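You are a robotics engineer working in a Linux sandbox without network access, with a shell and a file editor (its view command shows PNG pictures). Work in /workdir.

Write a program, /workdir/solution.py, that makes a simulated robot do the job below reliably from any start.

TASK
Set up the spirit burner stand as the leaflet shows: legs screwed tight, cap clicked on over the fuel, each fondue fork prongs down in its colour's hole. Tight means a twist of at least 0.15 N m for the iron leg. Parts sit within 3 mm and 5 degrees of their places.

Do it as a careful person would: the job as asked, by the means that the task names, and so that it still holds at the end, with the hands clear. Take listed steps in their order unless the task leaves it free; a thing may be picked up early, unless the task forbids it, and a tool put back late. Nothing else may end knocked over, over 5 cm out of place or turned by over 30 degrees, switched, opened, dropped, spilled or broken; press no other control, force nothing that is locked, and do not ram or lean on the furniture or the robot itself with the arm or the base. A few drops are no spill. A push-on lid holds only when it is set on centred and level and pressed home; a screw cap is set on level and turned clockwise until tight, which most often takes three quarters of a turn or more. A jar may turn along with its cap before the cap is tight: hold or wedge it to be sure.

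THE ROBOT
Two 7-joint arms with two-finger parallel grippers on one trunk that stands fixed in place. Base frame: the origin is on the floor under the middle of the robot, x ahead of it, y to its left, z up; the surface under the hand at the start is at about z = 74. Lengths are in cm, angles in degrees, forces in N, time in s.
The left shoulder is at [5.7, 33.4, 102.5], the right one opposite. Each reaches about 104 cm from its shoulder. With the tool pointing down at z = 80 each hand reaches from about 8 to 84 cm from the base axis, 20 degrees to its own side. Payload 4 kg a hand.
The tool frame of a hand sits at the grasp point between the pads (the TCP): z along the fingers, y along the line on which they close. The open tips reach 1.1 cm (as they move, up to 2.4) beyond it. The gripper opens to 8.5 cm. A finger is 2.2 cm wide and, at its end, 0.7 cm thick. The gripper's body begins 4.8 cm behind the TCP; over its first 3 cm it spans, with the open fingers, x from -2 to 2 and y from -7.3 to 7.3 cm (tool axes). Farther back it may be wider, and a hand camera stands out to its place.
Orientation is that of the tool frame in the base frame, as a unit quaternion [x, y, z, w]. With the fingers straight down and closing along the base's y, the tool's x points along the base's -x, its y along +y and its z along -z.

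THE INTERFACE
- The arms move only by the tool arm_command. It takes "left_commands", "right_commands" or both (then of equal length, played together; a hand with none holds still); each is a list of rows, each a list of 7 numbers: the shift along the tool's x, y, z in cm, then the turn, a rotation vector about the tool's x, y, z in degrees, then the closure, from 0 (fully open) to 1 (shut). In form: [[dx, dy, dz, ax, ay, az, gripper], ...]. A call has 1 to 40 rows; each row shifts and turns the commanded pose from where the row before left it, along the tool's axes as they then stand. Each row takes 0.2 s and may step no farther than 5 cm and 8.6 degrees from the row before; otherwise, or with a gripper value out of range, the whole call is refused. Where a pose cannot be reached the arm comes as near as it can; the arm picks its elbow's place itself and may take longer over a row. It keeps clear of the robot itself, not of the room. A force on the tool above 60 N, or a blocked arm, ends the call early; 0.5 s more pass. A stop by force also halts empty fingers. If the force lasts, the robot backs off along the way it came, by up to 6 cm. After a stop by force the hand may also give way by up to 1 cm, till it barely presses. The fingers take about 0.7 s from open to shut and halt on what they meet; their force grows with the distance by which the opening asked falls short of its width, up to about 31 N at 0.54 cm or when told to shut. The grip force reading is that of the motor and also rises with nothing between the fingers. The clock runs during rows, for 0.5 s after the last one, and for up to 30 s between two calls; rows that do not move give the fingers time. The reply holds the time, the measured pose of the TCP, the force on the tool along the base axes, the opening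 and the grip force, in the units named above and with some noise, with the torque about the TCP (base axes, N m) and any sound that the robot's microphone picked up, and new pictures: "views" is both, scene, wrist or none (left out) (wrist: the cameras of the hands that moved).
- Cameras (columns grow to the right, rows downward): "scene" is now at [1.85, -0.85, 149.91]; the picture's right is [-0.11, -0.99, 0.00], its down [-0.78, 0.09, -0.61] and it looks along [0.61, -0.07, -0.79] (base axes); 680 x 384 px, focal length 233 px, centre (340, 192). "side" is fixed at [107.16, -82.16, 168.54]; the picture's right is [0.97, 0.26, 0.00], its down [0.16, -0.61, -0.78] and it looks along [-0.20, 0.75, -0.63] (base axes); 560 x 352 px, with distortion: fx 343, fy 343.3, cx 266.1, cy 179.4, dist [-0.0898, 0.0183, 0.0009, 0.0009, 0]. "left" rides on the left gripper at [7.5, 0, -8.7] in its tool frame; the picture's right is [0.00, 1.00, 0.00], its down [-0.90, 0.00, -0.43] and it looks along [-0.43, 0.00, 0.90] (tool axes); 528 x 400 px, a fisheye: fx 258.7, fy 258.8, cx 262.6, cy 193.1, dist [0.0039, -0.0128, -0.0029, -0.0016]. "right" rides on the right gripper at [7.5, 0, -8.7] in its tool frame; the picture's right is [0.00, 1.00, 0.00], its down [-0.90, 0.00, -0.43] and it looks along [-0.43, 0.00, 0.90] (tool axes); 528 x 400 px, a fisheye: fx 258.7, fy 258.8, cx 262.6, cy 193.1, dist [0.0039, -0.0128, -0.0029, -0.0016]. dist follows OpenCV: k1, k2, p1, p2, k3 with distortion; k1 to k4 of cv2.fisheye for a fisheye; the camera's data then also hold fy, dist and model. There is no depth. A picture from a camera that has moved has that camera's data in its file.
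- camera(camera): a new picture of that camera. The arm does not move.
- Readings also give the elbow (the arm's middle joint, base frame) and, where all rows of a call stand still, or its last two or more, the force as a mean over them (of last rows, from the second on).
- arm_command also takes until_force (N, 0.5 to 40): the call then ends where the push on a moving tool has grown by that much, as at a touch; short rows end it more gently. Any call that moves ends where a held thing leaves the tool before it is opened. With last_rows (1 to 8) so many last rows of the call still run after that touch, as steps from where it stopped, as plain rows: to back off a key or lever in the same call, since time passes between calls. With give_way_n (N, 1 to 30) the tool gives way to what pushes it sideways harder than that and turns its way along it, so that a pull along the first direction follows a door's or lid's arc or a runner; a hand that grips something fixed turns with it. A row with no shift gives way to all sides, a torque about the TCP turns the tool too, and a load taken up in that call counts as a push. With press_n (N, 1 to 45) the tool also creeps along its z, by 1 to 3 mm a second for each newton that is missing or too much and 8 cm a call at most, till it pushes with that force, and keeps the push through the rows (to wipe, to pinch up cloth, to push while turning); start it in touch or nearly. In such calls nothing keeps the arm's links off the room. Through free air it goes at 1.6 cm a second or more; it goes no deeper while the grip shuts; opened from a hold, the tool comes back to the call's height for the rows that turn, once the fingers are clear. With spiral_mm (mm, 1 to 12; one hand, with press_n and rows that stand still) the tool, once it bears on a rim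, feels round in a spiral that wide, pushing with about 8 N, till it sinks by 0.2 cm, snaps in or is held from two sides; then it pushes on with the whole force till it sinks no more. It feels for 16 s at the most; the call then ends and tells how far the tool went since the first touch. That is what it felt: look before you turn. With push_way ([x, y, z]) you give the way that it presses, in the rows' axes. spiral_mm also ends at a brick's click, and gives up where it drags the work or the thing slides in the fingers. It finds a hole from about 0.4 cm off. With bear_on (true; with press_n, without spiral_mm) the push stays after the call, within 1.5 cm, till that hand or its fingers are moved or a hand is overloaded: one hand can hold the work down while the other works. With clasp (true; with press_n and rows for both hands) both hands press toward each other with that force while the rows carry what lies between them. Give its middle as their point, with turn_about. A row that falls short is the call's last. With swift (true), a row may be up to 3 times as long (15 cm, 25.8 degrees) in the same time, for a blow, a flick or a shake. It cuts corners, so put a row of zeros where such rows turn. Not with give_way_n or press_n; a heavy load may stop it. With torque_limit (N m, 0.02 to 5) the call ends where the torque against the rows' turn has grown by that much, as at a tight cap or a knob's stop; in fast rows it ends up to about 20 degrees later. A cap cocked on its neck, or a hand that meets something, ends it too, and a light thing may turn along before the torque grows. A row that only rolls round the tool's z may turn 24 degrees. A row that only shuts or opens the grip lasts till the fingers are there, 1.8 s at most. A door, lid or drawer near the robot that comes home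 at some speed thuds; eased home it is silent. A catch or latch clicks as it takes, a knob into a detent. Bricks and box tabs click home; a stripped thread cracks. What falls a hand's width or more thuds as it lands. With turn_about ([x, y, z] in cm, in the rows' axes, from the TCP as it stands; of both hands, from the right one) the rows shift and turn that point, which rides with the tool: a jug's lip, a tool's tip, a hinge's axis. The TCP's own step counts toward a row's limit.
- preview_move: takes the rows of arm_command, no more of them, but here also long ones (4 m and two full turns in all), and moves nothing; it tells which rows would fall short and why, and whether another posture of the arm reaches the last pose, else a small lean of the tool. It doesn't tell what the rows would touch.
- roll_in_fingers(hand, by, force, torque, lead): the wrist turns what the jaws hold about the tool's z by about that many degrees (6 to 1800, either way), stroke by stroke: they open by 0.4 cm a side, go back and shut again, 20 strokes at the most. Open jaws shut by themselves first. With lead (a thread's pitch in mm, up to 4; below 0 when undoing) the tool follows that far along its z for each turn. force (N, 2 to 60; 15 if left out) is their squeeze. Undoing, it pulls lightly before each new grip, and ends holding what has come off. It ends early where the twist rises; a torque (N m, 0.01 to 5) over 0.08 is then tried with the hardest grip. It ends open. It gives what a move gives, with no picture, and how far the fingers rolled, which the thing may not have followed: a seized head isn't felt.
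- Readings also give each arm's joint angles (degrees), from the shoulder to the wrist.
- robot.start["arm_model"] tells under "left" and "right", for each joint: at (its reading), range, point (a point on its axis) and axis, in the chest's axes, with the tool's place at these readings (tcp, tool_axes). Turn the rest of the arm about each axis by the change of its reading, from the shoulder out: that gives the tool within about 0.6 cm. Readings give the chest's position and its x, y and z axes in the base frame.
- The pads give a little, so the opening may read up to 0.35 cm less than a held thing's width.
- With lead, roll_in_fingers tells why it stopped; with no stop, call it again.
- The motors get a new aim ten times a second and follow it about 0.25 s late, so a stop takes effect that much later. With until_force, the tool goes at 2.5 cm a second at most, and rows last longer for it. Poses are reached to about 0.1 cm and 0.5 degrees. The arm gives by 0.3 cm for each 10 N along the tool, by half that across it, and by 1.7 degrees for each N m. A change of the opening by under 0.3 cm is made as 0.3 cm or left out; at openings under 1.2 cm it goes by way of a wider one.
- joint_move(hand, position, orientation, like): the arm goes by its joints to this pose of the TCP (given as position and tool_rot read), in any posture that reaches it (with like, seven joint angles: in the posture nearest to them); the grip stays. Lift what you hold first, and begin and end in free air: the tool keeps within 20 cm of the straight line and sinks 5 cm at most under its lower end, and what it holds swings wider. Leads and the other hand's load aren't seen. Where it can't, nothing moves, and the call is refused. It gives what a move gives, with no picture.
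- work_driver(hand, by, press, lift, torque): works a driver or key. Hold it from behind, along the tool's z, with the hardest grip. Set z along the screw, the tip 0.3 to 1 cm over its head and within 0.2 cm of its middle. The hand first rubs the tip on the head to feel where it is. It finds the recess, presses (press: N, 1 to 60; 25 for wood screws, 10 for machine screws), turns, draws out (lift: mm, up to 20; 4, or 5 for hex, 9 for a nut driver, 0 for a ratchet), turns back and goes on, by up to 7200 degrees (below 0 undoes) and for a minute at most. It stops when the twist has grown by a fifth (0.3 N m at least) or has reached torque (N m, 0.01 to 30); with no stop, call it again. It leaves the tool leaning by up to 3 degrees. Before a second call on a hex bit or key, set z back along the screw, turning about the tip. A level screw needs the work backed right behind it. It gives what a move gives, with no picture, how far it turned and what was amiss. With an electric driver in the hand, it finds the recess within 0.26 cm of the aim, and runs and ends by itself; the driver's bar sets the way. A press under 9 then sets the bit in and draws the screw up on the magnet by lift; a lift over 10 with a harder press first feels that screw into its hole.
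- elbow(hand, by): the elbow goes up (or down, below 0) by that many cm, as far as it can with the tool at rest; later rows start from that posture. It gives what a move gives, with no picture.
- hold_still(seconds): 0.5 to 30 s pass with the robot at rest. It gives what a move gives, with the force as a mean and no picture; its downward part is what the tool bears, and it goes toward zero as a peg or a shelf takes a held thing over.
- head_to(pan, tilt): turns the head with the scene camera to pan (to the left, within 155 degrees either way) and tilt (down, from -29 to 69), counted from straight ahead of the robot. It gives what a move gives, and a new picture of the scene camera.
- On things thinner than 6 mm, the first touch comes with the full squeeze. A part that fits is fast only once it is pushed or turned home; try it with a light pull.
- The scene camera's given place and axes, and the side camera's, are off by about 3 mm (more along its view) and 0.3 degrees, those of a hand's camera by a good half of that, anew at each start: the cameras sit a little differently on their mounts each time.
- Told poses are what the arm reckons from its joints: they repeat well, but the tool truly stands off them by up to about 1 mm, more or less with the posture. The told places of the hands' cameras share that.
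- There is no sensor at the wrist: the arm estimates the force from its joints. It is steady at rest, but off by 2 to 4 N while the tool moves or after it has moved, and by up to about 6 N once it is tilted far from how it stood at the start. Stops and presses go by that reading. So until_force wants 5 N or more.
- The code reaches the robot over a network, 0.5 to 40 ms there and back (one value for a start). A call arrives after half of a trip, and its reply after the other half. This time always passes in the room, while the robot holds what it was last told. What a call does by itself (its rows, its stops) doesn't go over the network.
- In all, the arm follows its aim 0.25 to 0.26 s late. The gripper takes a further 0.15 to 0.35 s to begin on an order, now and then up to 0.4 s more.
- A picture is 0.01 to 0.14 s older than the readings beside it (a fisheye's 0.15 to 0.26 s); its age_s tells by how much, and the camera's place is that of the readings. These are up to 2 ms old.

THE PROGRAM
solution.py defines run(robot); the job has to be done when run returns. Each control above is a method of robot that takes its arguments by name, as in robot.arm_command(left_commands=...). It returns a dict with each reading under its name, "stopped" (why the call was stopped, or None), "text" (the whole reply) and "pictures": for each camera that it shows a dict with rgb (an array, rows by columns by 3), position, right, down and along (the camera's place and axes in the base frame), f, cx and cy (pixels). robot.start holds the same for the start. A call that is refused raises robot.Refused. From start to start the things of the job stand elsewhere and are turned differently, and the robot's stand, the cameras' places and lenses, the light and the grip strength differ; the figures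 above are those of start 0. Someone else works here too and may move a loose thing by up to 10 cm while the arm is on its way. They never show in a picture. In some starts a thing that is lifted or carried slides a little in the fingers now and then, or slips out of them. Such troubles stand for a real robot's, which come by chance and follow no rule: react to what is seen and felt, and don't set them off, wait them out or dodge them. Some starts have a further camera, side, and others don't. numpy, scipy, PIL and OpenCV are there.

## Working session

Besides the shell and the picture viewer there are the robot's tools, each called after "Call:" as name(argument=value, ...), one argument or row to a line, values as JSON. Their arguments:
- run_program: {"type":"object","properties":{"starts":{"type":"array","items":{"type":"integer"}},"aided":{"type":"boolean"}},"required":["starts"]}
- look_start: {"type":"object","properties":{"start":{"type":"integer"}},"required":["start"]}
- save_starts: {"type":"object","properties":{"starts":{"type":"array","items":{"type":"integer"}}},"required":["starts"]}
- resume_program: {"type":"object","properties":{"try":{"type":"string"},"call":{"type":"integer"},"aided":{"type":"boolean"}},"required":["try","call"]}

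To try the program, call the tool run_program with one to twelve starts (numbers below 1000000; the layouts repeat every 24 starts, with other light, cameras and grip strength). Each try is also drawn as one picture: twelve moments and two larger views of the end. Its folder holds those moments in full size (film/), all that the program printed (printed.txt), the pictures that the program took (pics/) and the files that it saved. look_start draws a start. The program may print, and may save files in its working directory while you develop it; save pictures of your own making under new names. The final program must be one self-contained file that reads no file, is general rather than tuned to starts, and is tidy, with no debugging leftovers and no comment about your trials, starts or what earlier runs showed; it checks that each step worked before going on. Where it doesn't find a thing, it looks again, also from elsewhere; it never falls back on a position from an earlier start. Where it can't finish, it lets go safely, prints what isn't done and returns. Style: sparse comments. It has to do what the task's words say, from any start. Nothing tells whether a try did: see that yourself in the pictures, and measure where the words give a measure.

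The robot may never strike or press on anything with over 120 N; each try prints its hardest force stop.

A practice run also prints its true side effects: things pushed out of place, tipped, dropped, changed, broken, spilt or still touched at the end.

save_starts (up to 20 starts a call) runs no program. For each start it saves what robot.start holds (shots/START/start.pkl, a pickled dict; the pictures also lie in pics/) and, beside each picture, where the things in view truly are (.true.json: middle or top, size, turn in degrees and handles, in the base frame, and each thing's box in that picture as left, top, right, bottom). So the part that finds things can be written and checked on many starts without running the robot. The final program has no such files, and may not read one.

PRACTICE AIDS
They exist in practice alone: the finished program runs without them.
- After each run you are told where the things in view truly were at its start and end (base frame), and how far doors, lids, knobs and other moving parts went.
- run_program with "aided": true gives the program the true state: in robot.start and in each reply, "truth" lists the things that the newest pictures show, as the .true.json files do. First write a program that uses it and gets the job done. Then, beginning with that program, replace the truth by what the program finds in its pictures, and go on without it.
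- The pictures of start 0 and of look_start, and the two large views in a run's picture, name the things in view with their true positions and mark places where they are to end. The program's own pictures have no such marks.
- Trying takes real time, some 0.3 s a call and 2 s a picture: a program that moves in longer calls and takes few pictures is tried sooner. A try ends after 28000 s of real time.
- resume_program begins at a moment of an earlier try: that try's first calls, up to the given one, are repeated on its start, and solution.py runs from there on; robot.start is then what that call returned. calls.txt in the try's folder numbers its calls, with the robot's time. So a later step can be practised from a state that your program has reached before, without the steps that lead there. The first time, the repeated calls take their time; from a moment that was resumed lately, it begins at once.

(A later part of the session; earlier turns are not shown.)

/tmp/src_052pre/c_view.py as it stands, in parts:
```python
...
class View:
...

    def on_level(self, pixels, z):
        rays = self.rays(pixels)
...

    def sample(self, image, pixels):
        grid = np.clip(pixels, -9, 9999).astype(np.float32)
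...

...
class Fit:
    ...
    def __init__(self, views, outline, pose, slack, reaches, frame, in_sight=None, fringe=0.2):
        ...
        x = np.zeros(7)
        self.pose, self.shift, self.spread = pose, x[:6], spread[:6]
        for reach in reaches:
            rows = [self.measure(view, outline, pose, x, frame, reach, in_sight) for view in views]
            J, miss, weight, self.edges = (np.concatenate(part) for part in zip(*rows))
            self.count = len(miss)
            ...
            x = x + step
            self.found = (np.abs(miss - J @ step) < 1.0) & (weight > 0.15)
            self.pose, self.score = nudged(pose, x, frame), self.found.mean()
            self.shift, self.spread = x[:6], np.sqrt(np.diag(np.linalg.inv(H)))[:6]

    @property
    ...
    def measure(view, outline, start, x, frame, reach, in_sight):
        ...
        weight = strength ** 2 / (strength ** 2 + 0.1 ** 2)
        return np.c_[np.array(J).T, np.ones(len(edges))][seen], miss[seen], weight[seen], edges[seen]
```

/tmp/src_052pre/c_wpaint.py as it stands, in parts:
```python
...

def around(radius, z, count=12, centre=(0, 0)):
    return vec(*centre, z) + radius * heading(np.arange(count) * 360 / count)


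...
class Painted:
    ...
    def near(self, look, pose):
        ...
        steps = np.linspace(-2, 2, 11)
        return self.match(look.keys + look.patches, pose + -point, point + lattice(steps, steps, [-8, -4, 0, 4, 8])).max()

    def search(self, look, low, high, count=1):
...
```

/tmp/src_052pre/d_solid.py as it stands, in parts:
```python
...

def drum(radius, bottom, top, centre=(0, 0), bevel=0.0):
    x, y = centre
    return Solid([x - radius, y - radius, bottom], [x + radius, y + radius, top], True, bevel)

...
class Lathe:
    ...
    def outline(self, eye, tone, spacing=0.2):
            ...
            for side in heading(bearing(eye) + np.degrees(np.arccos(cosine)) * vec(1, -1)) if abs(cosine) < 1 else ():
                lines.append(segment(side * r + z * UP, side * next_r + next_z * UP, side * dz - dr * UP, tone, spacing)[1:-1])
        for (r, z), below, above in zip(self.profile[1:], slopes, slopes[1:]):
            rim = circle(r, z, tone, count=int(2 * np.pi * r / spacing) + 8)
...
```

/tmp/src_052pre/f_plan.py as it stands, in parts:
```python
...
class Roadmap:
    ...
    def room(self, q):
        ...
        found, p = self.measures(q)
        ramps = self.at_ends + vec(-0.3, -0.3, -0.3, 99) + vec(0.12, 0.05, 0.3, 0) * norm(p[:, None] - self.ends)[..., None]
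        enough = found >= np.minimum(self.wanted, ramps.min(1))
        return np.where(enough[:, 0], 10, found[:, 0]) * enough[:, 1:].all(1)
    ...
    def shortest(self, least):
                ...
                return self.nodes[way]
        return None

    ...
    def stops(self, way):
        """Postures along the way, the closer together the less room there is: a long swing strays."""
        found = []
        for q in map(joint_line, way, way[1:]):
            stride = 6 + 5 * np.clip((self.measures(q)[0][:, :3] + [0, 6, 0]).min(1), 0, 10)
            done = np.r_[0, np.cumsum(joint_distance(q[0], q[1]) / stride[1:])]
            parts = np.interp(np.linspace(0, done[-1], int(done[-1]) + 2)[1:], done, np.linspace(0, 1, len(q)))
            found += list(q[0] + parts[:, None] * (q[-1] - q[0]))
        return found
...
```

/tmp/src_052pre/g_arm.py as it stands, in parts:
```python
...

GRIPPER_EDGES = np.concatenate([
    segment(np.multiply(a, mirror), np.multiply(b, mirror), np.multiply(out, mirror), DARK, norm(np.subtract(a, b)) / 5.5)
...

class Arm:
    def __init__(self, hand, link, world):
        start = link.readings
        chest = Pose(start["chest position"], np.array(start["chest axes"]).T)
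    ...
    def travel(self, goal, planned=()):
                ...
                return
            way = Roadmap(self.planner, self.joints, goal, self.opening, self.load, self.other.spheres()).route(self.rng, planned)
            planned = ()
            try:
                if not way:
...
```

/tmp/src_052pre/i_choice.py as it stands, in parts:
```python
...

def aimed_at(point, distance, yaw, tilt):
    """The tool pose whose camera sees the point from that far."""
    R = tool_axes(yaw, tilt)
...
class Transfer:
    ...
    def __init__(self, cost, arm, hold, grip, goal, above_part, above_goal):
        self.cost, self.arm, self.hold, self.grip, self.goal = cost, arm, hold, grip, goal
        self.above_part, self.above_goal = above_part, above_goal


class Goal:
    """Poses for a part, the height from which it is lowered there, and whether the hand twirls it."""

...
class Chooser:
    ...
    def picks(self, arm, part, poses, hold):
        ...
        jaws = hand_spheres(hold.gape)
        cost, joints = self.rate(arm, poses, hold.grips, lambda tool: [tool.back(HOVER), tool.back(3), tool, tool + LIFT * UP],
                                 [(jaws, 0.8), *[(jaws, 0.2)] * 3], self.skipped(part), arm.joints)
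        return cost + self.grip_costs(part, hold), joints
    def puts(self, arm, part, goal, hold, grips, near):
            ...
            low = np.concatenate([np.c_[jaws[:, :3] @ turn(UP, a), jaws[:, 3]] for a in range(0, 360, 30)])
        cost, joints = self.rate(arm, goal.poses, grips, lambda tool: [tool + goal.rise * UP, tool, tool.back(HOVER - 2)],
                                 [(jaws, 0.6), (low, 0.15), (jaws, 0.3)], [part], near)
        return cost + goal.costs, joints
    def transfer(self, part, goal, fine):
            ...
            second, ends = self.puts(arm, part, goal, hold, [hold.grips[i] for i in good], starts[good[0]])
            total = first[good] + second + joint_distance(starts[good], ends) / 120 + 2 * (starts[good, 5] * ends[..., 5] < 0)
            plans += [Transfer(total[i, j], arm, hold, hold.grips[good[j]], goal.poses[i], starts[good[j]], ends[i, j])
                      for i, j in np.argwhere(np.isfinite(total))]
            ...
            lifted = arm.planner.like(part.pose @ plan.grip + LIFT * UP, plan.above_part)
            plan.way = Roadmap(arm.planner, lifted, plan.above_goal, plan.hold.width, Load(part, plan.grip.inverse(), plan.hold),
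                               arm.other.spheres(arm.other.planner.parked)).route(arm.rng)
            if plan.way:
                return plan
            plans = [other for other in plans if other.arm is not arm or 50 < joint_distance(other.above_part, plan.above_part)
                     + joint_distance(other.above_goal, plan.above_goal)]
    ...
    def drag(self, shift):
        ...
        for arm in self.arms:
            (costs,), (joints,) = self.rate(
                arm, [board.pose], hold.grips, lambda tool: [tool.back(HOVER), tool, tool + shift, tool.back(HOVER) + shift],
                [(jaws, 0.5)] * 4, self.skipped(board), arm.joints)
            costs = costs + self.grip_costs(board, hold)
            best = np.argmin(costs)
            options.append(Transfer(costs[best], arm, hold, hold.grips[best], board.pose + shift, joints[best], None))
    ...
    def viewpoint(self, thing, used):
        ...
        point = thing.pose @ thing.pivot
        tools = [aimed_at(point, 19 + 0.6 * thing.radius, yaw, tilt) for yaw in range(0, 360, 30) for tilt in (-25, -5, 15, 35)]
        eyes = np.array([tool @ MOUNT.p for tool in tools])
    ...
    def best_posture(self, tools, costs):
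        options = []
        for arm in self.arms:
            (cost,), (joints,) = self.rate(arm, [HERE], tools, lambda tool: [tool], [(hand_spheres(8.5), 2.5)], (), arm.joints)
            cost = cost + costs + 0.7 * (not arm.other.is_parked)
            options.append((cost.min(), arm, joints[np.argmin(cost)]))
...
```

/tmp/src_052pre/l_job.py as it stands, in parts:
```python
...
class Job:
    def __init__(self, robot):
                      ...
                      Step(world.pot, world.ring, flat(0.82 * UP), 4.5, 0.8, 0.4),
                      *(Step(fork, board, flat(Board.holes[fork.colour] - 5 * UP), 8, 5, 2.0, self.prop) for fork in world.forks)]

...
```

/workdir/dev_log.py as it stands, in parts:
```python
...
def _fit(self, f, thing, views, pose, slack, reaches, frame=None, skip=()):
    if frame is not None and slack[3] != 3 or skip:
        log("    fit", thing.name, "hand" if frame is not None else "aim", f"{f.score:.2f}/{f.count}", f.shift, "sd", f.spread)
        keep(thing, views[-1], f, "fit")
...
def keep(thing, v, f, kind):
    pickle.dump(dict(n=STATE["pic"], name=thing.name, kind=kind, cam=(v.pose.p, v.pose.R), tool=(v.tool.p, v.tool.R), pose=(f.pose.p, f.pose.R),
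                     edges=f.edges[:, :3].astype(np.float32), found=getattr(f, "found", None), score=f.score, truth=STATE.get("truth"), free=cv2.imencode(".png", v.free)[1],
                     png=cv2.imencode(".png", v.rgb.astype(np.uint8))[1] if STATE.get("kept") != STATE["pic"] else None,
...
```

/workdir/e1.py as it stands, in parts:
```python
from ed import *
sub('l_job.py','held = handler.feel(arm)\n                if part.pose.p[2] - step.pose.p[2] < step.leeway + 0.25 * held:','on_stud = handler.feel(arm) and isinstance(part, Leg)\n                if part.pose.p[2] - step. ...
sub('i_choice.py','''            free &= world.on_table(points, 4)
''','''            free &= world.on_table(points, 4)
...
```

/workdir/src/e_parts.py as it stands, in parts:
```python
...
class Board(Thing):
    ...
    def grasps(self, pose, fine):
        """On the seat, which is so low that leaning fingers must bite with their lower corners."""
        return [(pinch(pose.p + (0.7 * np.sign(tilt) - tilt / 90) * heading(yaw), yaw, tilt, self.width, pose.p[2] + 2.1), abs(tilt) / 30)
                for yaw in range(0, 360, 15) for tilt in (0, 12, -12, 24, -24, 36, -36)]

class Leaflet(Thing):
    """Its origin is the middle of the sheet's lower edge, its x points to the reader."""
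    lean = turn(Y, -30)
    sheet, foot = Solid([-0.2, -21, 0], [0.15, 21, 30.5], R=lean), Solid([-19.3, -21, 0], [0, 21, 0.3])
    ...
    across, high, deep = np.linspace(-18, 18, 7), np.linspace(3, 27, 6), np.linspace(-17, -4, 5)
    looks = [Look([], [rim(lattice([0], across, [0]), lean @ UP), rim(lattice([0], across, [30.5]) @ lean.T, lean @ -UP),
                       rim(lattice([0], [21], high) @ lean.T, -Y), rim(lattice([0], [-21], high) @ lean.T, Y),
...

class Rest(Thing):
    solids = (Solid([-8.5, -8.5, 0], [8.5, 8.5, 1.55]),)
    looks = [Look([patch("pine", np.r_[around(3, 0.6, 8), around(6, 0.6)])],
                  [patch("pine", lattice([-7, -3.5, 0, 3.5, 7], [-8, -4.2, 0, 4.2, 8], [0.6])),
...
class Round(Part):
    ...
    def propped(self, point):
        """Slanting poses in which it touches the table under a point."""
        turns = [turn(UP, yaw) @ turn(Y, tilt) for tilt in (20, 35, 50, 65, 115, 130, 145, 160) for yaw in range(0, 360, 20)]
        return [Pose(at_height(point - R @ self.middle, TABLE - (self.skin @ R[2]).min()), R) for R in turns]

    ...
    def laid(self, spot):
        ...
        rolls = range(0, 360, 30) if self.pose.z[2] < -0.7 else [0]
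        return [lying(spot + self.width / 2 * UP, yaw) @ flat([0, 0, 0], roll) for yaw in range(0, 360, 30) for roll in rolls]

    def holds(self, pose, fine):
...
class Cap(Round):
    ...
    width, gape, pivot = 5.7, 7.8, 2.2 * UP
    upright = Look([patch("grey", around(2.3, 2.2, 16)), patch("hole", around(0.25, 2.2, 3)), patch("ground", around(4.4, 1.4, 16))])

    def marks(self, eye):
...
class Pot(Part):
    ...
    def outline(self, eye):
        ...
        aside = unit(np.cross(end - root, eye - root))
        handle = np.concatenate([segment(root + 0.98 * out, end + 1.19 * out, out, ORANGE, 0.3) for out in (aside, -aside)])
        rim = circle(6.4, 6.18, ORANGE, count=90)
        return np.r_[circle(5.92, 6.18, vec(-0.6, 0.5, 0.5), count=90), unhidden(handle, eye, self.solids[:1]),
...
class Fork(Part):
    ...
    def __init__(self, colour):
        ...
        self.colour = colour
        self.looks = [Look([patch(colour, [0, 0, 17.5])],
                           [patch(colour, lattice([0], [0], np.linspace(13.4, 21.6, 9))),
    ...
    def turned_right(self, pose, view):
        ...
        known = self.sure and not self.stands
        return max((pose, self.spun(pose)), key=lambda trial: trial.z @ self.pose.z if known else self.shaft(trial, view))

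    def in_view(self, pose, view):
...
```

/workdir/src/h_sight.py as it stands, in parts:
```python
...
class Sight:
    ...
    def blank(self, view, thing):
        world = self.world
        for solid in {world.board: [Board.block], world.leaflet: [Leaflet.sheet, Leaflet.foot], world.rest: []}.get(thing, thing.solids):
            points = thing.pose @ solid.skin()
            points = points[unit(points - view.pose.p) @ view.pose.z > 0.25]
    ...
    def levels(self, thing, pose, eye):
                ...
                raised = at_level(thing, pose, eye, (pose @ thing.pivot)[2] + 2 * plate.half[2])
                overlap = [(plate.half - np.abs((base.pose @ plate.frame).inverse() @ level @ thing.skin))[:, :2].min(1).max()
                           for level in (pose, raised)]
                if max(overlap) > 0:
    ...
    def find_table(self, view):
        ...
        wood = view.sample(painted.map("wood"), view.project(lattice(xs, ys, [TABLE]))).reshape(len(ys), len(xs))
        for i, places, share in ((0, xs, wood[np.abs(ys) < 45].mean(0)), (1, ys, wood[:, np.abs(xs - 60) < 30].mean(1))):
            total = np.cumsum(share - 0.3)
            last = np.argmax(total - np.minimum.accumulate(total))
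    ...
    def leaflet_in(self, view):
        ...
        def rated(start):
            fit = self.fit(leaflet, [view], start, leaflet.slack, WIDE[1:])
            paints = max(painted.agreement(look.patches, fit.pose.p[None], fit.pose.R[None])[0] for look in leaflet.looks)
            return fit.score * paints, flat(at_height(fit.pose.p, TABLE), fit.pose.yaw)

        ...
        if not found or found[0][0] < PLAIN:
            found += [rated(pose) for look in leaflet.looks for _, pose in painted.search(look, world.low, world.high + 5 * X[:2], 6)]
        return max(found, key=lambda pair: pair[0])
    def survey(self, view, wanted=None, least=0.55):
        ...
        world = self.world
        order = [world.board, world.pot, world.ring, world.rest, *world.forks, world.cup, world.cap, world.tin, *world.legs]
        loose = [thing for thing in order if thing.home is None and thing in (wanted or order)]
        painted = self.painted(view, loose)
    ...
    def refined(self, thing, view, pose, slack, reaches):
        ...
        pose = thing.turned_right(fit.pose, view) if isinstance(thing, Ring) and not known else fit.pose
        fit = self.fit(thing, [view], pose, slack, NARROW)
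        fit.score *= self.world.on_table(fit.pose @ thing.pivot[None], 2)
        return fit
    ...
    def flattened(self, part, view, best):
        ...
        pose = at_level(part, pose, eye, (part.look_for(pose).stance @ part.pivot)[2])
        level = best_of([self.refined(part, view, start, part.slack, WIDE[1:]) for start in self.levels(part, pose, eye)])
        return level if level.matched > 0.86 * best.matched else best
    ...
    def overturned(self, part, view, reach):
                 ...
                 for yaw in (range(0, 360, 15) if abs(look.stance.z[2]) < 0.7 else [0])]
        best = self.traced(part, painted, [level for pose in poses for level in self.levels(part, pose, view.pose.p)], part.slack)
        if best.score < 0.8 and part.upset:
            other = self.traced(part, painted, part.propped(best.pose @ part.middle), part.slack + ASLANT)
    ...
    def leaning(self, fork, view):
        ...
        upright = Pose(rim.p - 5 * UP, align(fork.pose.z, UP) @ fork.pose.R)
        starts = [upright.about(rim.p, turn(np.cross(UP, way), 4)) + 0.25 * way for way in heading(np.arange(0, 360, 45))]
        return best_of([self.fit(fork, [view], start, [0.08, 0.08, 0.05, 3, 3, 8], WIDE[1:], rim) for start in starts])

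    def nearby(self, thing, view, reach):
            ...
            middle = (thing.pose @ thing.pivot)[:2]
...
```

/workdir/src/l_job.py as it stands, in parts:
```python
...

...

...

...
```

```bash
cd /workdir && cat > /tmp/tidy.py <<'E'
from ed import *
# leftovers
span('c_view.py','    def on_level(','    def sample(','')
sub('c_view.py','        self.pose, self.shift, self.spread = pose, x[:6], spread[:6]\n','        self.pose = pose\n')
sub('c_view.py','J, miss, weight, self.edges = ','J, miss, weight = ')
sub('c_view.py','''            self.found = (np.abs(miss - J @ step) < 1.0) & (weight > 0.15)
            self.pose, self.score = nudged(pose, x, frame), self.found.mean()
            self.shift, self.spread = x[:6], np.sqrt(np.diag(np.linalg.inv(H)))[:6]
''','''            found = (np.abs(miss - J @ step) < 1.0) & (weight > 0.15)
            self.pose, self.score = nudged(pose, x, frame), found.mean()
''')
sub('c_view.py','weight[seen], edges[seen]','weight[seen]')
sub('d_solid.py','centre=(0, 0), bevel=0.0):','centre=(0, 0)):')
sub('d_solid.py','top], True, bevel)','top], True)')
# long lines
sub('c_wpaint.py','''        return self.match(look.keys + look.patches, pose + -point, point + lattice(steps, steps, [-8, -4, 0, 4, 8])).max()
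''','''        spots = point + lattice(steps, steps, [-8, -4, 0, 4, 8])
        return self.match(look.keys + look.patches, pose + -point, spots).max()
''')
sub('d_solid.py','''                lines.append(segment(side * r + z * UP, side * next_r + next_z * UP, side * dz - dr * UP, tone, spacing)[1:-1])
''','''                low, high = side * r + z * UP, side * next_r + next_z * UP
                lines.append(segment(low, high, side * dz - dr * UP, tone, spacing)[1:-1])
''')
span('e_parts.py','        return [(pinch(pose.p + (0.7 * np.sign(tilt)','\n\nclass Leaflet','''        found = []
        for yaw, tilt in itertools.product(range(0, 360, 15), (0, 12, -12, 24, -24, 36, -36)):
            point = pose.p + (0.7 * np.sign(tilt) - tilt / 90) * heading(yaw)
            found.append((pinch(point, yaw, tilt, self.width, pose.p[2] + 2.1), abs(tilt) / 30))
        return found
''')
span('e_parts.py','    looks = [Look([], [rim(lattice([0], across','\n\nclass Rest','''    front = [rim(lattice([0], across, [0]), lean @ UP), rim(lattice([0], across, [30.5]) @ lean.T, lean @ -UP),
             rim(lattice([0], [21], high) @ lean.T, -Y), rim(lattice([0], [-21], high) @ lean.T, Y),
             patch("grey", lattice([0], across, [2, 5, 10]) @ lean.T)]
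    left, right = lattice(deep, [21], [0]), lattice(deep, [-21], [0])
    rear = [rim(lattice([-19.3], across, [0]), X), rim(left, -Y), rim(right, Y), rim(left, -Y, 14), rim(right, Y, 14),
            patch("card", [-19, 0, 0], -X),
            *(patch("ground", lattice(np.linspace(-18, 6, 7), [side], [0])) for side in (-24, 24))]
    looks = [Look([], front, turn=8, step=2.0), Look([], rear, turn=8, step=2.0)]

    def outline(self, eye):
        return np.r_[self.sheet.outline(eye, (BRIGHT, BLUISH), 1.5),
                     unhidden(self.foot.outline(eye, (DARK, BLUISH), 1), eye, [self.sheet])]
''')
sub('e_parts.py','turn(Y, tilt) for tilt in (20, 35,','turn(Y, tilt)\n                 for tilt in (20, 35,')
sub('e_parts.py','@ flat([0, 0, 0], roll) for yaw in range(0, 360, 30) for roll in rolls]','@ flat([0, 0, 0], roll)\n                for yaw in range(0, 360, 30) for roll in rolls]')
sub('e_parts.py','around(0.25, 2.2, 3)), patch(','around(0.25, 2.2, 3)),\n                    patch(')
sub('e_parts.py','''        found = []
        for hole, side, off, tilt in itertools.product((90, 210, 330), (1, -1), (60, 45, 75, 30), (0, 12, -12, 24, -24)):''','''        found, tilts = [], (0, 12, -12, 24, -24)
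        for hole, side, off, tilt in itertools.product((90, 210, 330), (1, -1), (60, 45, 75, 30), tilts):''')
sub('e_parts.py','ORANGE, 0.3) for out in (aside, -aside)])','ORANGE, 0.3)\n                                 for out in (aside, -aside)])')
span('e_parts.py','        self.looks = [Look([patch(colour, [0, 0, 17.5])],','                           lying(','''        beside = np.r_[lattice([0], [-1.5, 1.5], [14, 17.5, 21]), lattice([0], [0], [23.2])]
        self.looks = [Look([patch(colour, [0, 0, 17.5])],
                           [patch(colour, lattice([0], [0], np.linspace(13.4, 21.6, 9))), patch("ground", beside)],
''')
sub('e_parts.py','return max((pose, self.spun(pose)), key=lambda','return max((pose, self.spun(pose)),\n                   key=lambda')
sub('f_plan.py','''        ramps = self.at_ends + vec(-0.3, -0.3, -0.3, 99) + vec(0.12, 0.05, 0.3, 0) * norm(p[:, None] - self.ends)[..., None]
''','''        away = norm(p[:, None] - self.ends)[..., None]
        ramps = self.at_ends + vec(-0.3, -0.3, -0.3, 99) + vec(0.12, 0.05, 0.3, 0) * away
''')
span('g_arm.py','GRIPPER_EDGES = ','\n\nclass Arm','''GRIPPER_LINES = np.array([
    ((0.7, -4.26, 1.04), (-0.4, -4.26, 1.04), Y), ((-1.01, -4.26, 0.16), (-1.02, -4.26, -2.05), Y),
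    ((0.86, -5.48, -0.26), (0.78, -5.54, -1.92), -Y), ((1.27, -7.28, -4.52), (1.23, -7.09, -6.33), -Y),
    ((1.93, -2.75, -5.18), (1.97, -2.27, -5.74), Y), ((1.92, -3.51, -6.04), (1.9, -2.88, -6.79), -Y),
    ((-1.08, -6.04, -5.06), (-1.1, -5.87, -6.39), Y), ((1.36, -1.31, -5.07), (1.36, -0.79, -5.07), UP),
    ((1.35, -0.53, -5.12), (1.39, -0.13, -5.25), UP)])
GRIPPER_EDGES = np.concatenate([segment(a, b, outward, DARK, norm(a - b) / 5.5)
                                for a, b, outward in np.r_[GRIPPER_LINES, GRIPPER_LINES * [1, -1, 1]]])
''')
sub('g_arm.py','''            way = Roadmap(self.planner, self.joints, goal, self.opening, self.load, self.other.spheres()).route(self.rng, planned)
            planned = ()
''','''            roadmap = Roadmap(self.planner, self.joints, goal, self.opening, self.load, self.other.spheres())
            way, planned = roadmap.route(self.rng, planned), ()
''')
sub('h_sight.py','''        for solid in {world.board: [Board.block], world.leaflet: [Leaflet.sheet, Leaflet.foot], world.rest: []}.get(thing, thing.solids):
''','''        opaque = {world.board: [Board.block], world.leaflet: [Leaflet.sheet, Leaflet.foot], world.rest: []}
        for solid in opaque.get(thing, thing.solids):
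''')
sub('h_sight.py','''                overlap = [(plate.half - np.abs((base.pose @ plate.frame).inverse() @ level @ thing.skin))[:, :2].min(1).max()
''','''                local = (base.pose @ plate.frame).inverse()
                overlap = [(plate.half - np.abs(local @ level @ thing.skin))[:, :2].min(1).max()
''')
sub('h_sight.py','''        for i, places, share in ((0, xs, wood[np.abs(ys) < 45].mean(0)), (1, ys, wood[:, np.abs(xs - 60) < 30].mean(1))):
''','''        shares = wood[np.abs(ys) < 45].mean(0), wood[:, np.abs(xs - 60) < 30].mean(1)
        for i, (places, share) in enumerate(zip((xs, ys), shares)):
''')
sub('h_sight.py','fit.pose.R[None])[0] for look in leaflet.looks)','fit.pose.R[None])[0]\n                         for look in leaflet.looks)')
sub('h_sight.py','for look in leaflet.looks for _, pose in painted.search(','for look in leaflet.looks\n                      for _, pose in painted.search(')
sub('h_sight.py','*world.forks, world.cup, world.cap, world.tin, *world.legs]','*world.forks,\n                 world.cup, world.cap, world.tin, *world.legs]')
sub('h_sight.py','WIDE[1:]) for start in self.levels(part, pose, eye)])','WIDE[1:])\n                         for start in self.levels(part, pose, eye)])')
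sub('h_sight.py','''        best = self.traced(part, painted, [level for pose in poses for level in self.levels(part, pose, view.pose.p)], part.slack)
''','''        poses = [level for pose in poses for level in self.levels(part, pose, view.pose.p)]
        best = self.traced(part, painted, poses, part.slack)
''')
sub('h_sight.py','+ 0.25 * way for way in heading(np.arange(0, 360, 45))]','+ 0.25 * way\n                  for way in heading(np.arange(0, 360, 45))]')
sub('h_sight.py','''            middle = (thing.pose @ thing.pivot)[:2]
            starts = self.matches(thing, self.painted(view, [thing]), middle - reach''','''            middle, painted = (thing.pose @ thing.pivot)[:2], self.painted(view, [thing])
            starts = self.matches(thing, painted, middle - reach''')
sub('h_sight.py','slack, NARROW) for yaw in (4, -4,','slack, NARROW)\n                      for yaw in (4, -4,')
sub('h_sight.py','''            raised = self.refined(thing, view, at_level(thing, best.pose, view.pose.p, TABLE + 2.1), thing.slack, WIDE[1:])
''','''            on_rest = at_level(thing, best.pose, view.pose.p, TABLE + 2.1)
            raised = self.refined(thing, view, on_rest, thing.slack, WIDE[1:])
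''')
sub('i_choice.py','self.rate(arm, poses, hold.grips, lambda tool: [tool.back(HOVER), tool.back(3)','self.rate(arm, poses, hold.grips,\n                                 lambda tool: [tool.back(HOVER), tool.back(3)')
sub('i_choice.py','self.rate(arm, goal.poses, grips, lambda','self.rate(arm, goal.poses, grips,\n                                 lambda')
sub('i_choice.py','''            total = first[good] + second + joint_distance(starts[good], ends) / 120 + 2 * (starts[good, 5] * ends[..., 5] < 0)
''','''            flips = starts[good, 5] * ends[..., 5] < 0
            total = first[good] + second + joint_distance(starts[good], ends) / 120 + 2 * flips
''')
span('i_choice.py','            plan.way = Roadmap(','            if plan.way:','''            load, others = Load(part, plan.grip.inverse(), plan.hold), arm.other.spheres(arm.other.planner.parked)
            plan.way = Roadmap(arm.planner, lifted, plan.above_goal, plan.hold.width, load, others).route(arm.rng)
''')
span('i_choice.py','            plans = [other for other in plans if other.arm is not arm','        return None','''            plans = [other for other in plans if other.arm is not arm or other.distance(plan) > 50]
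''')
sub('i_choice.py','''        self.above_part, self.above_goal = above_part, above_goal
''','''        self.above_part, self.above_goal = above_part, above_goal

    def distance(self, other):
        return joint_distance(self.above_part, other.above_part) + joint_distance(self.above_goal, other.above_goal)
''')
span('i_choice.py','''            (costs,), (joints,) = self.rate(
''','            costs = costs + self.grip_costs(board','''            (costs,), (joints,) = self.rate(
                arm, [board.pose], hold.grips,
                lambda tool: [tool.back(HOVER), tool, tool + shift, tool.back(HOVER) + shift],
                [(jaws, 0.5)] * 4, self.skipped(board), arm.joints)
''')
sub('i_choice.py','yaw, tilt) for yaw in range(0, 360, 30) for tilt in (-25, -5, 15, 35)]','yaw, tilt)\n                 for yaw in range(0, 360, 30) for tilt in (-25, -5, 15, 35)]')
sub('i_choice.py','''        options = []
        for arm in self.arms:
            (cost,), (joints,) = self.rate(arm, [HERE], tools, lambda tool: [tool], [(hand_spheres(8.5), 2.5)], (), arm.joints)
''','''        options, hands = [], [(hand_spheres(8.5), 2.5)]
        for arm in self.arms:
            (cost,), (joints,) = self.rate(arm, [HERE], tools, lambda tool: [tool], hands, (), arm.joints)
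''')
sub('l_job.py','- 90, 180)) < 20 for pose in poses]','- 90, 180)) < 20\n                  for pose in poses]')
sub('l_job.py','self.screw) for leg, stud in','self.screw)\n                        for leg, stud in')
sub('l_job.py','self.prop) for fork in world.forks]','self.prop)\n                        for fork in world.forks]')
sub('l_job.py','''                fit = self.sight.fit(anchor, views, world.board.pose @ anchor.home, [0.06, 0.06, 0, 0, 0, 0], (2.5, 2), skip=[part])
''','''                expected = world.board.pose @ anchor.home
                fit = self.sight.fit(anchor, views, expected, [0.06, 0.06, 0, 0, 0, 0], (2.5, 2), skip=[part])
''')
sub('l_job.py','((0, 0.4), (0.75, 0.4), (0.75, 0.05))','((0, 0.4), (0.6, 0.4), (0.6, 0.05))')
E
PYTHONPATH=. python /tmp/tidy.py && awk 'length>120{print FILENAME":"FNR": "$0}' src/*.py
python - <<'E'
s=open('/workdir/dev_log.py').read()
s=s.replace('''f"{f.score:.2f}/{f.count}", f.shift, "sd", f.spread)''','''f"{f.score:.2f}/{f.count}", f.pose @ thing.pivot - pose @ thing.pivot, f"{norm(pose.twist_to(f.pose)):.1f}deg")''')
s=s.replace('''edges=f.edges[:, :3].astype(np.float32), found=getattr(f, "found", None)''','''edges=thing.outline(f.pose.inverse() @ v.pose.p)[:, :3].astype(np.float32), found=None''')
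open('/workdir/dev_log.py','w').write(s)
E
cat /tmp/src_052pre/*.py > /tmp/old_sol.py; cat src/*.py > /tmp/new_sol.py; cd /tmp && python - <<'E'
import old_sol as o,new_sol as n,numpy as np
print(np.abs(o.GRIPPER_EDGES-n.GRIPPER_EDGES).max())
for a,b in zip(o.Leaflet.looks,n.Leaflet.looks): print(all(x[0]==y[0] and np.array_equal(x[1],y[1]) and np.array_equal(x[2],y[2]) for x,y in zip(a.patches,b.patches)),len(a.patches),len(b.patches))
A,B=o.World(),n.World()
for t in ('board','ring'):
    ga=getattr(A,t).grasps(o.flat([50,0,74],20),False);gb=getattr(B,t).grasps(n.flat([50,0,74],20),False)
    print(max(np.abs(x[0].p-y[0].p).max()+abs(x[1]-y[1]) for x,y in zip(ga,gb)),len(ga),len(gb))
E
cd /workdir; grep -n on_level *.py | cut -c1-60 | head; cat dry.py | head -30; cat t77.py; cat t82.py
```

```text
0.0
True 5 5
True 8 8
0.0 168 168
0.0 120 120
solution.py:233:    def on_level(self, pixels, z):
# dry.py first last: plans whole jobs on disturbed layouts, with parts teleported
from t10 import *
class FakeRobot:
    class Refused(Exception): pass
    def __init__(s,st): s.start=st
def make(seed):
    s=seed%24;rng=np.random.default_rng(seed);w0,_,_=world(s)
    job=Job(FakeRobot(start(s)));w=job.world;w.low,w.high=vec(24,-62),vec(104,66)
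    for a in job.arms: job.link.readings[a.hand+'_joint angles']=a.planner.parked
    for t,u in zip(w.things,w0.things): t.pose,t.sure=u.pose,True
    for t in [*w.legs,w.cup,w.tin,w.cap,w.ring,w.pot]:
        old=t.pose;c=t.centre
        for _ in range(60):
            sh=(rng.random()<.35)*rng.uniform(2,8)*heading(rng.uniform(0,360))
            p=old.about(c,turn(UP,rng.uniform(0,360) if isinstance(t,(Leg,Ring)) else rng.normal(0,15)))+sh
            P=p@t.skin
            if w.room(P[None],0.,[t])[0]>1.5 and (p@t.middle)[0]<max(c[0],88) and (P[:,:2]>w.low+2).all() and (P[:,:2]<w.high).all(): t.pose=p;break
    trail=[]
    def move(part,plan): trail.append(f'{plan.arm.hand[0].upper()}:{part.name[-5:]}>');part.pose=plan.goal
    def drag(plan): trail.append('DRAG');w.put(w.board,plan.goal)
    job.handler.move,job.handler.drag=move,drag
    job.finder.find=lambda t:None
    return job,trail
def play(seed,upto=12):
    job,trail=make(seed);w=job.world;t0=time.process_time();bad=None
    for step in job.steps[:upto]:
        try:
            job.fetch_board()
            if step.part is w.pot: step.place=flat(step.place.p,w.board.pose.yaw+230-w.ring.pose.yaw)
            plan=job.way_to(step)
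# first locates of round parts from a disturbed guess, upright and as if dropped
from vw import *
rng=np.random.default_rng(0)
for run in sys.argv[1:]:
    R=records(run); out=[]; cnt={}
    for r in R:
        if r['kind']=='locate' and r['name'][-3:] in('cup','tin','cap') and r['score']>0.6 and r['pose'][0][2]<74.2:
            cnt[r['name']]=cnt.get(r['name'],0)+1
            if cnt[r['name']]>3: continue
            v=view_of(r); q=Pose(*r['pose'])
            for upset in (False,True):
                w,p=world_of(r); S=Sight(w); w.low,w.high=vec(19,-67),vec(104,59); p.upset=upset; p.sure=False
                p.pose=q+np.r_[rng.uniform(-5,5,2),0]
                f=S.nearby(p,v,13); e=norm(f.pose.p-q.p)
                if e>0.3 or f.pose.z[2]<0.9 or f.score<0.63: out.append(f"{r['n']} {r['name'][-3:]} {'U' if upset else 'n'} e{e:.1f} z{f.pose.z[2]:.0f} {f.score:.2f}/{f.count}")
    print(run,sum(min(3,c) for c in cnt.values()),out,flush=True)
from vw import *
rng=np.random.default_rng(0)
for run in sys.argv[1:]:
    out=[]
    for r in records(run):
        if r['kind']=='locate' and r['name']=='caquelon' and r['score']>0.5:
            v=view_of(r);q=Pose(*r['pose']);res=[]
            for d in (0,6,-6):
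                w,p=world_of(r);S=Sight(w);p.pose=q@flat([0,0,0],d);f=S.nearby(p,v,0);res.append(wrap(f.pose.yaw-q.yaw))
            out.append(f"{res[0]:.1f}"+('' if np.ptp(res)<1 else f"({res[1]:.0f},{res[2]:.0f})"))
    print(run[-3:],' '.join(out),flush=True)Traceback (most recent call last):
  File "/tmp/tidy.py", line 135, in <module>
    sub('l_job.py','self.prop) for fork in world.forks]','self.prop)\n                        for fork in world.forks]')
    ~~~^^^^^^^^^^^^^^^^^^^^^^^^^^^^^^^^^^^^^^^^^^^^^^^^^^^^^^^^^^^^^^^^^^^^^^^^^^^^^^^^^^^^^^^^^^^^^^^^^^^^^^^^^^^^^^^^^
  File "/workdir/ed.py", line 2, in sub
    p='/workdir/src/'+p;s=open(p).read();assert s.count(a)>=1,(p,a);assert n!=1 or s.count(a)==1,(p,a,s.count(a));open(p,'w').write(s.replace(a,b))
                                                ^^^^^^^^^^^^^
AssertionError: ('/workdir/src/l_job.py', 'self.prop) for fork in world.forks]')
```

```bash
cd /workdir && cat > /tmp/tidy2.py <<'E'
from ed import *
sub('l_job.py','self.prop) for fork in world.forks)]','self.prop)\n                        for fork in world.forks)]')
sub('l_job.py','''                fit = self.sight.fit(anchor, views, world.board.pose @ anchor.home, [0.06, 0.06, 0, 0, 0, 0], (2.5, 2), skip=[part])
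''','''                expected = world.board.pose @ anchor.home
                fit = self.sight.fit(anchor, views, expected, [0.06, 0.06, 0, 0, 0, 0], (2.5, 2), skip=[part])
''')
sub('l_job.py','((0, 0.4), (0.75, 0.4), (0.75, 0.05))','((0, 0.4), (0.6, 0.4), (0.6, 0.05))')
E
PYTHONPATH=. python /tmp/tidy2.py && awk 'length>120{print FILENAME":"FNR": "$0}' src/*.py; ./mk.sh && head -12 lib.py && time python dry.py 0 3 2>&1 | tail -4 && time python t77.py 051_start156 && python t82.py 051_start158
```

```text
import glob,pickle,json,time,sys,os
for _f in sorted(glob.glob('/workdir/src/[a-y]_*.py')): exec(compile(open(_f).read(),_f,'exec'))
np.set_printoptions(precision=3,suppress=True,linewidth=170)
from mont import mont
from tr import truth
def start(s): return pickle.load(open(f'/workdir/shots/{s}/start.pkl','rb'))
def loadpic(f):
    d=json.load(open(f[:-4]+'.json')); d={k:(np.array(v,float) if isinstance(v,list) else v) for k,v in d.items()}
    d['rgb']=cv2.imread(f)[:,:,::-1].copy(); return d
def show(view,pts=(),S=2,gain=1.0,crop=None,cols=((0,0,255),(0,255,0),(255,0,0),(255,0,255))):
    im=(255*(np.clip(view.rgb,0,255)/255)**(1/gain)).astype(np.uint8)[:,:,::-1]
    im=cv2.resize(im,None,fx=S,fy=S,interpolation=cv2.INTER_CUBIC)
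0 DRAG r R:l tin> l r L:leg 1> l R:leg 2> R:leg 2> l L:leg 3> l l l l l l l  13s
1 r l r R:leg 1> R:leg 1> r R:leg 2> L:leg 2> r R:leg 3> r r r L: fork> l L: fork> l L: fork> l L: fork> l  34s
2 r r l R:leg 1> R:leg 1> r R:leg 2> r R:leg 3> l r r L: fork> l L: fork> l L: fork> l L: fork> l  31s
051_start156 9 []
158 -6.5 -6.3 -6.2 -6.3 -7.3 -6.9
real	0m44.868s
user	1m17.569s
sys	0m0.625s

real	0m29.654s
user	0m29.711s
sys	0m0.124s
```

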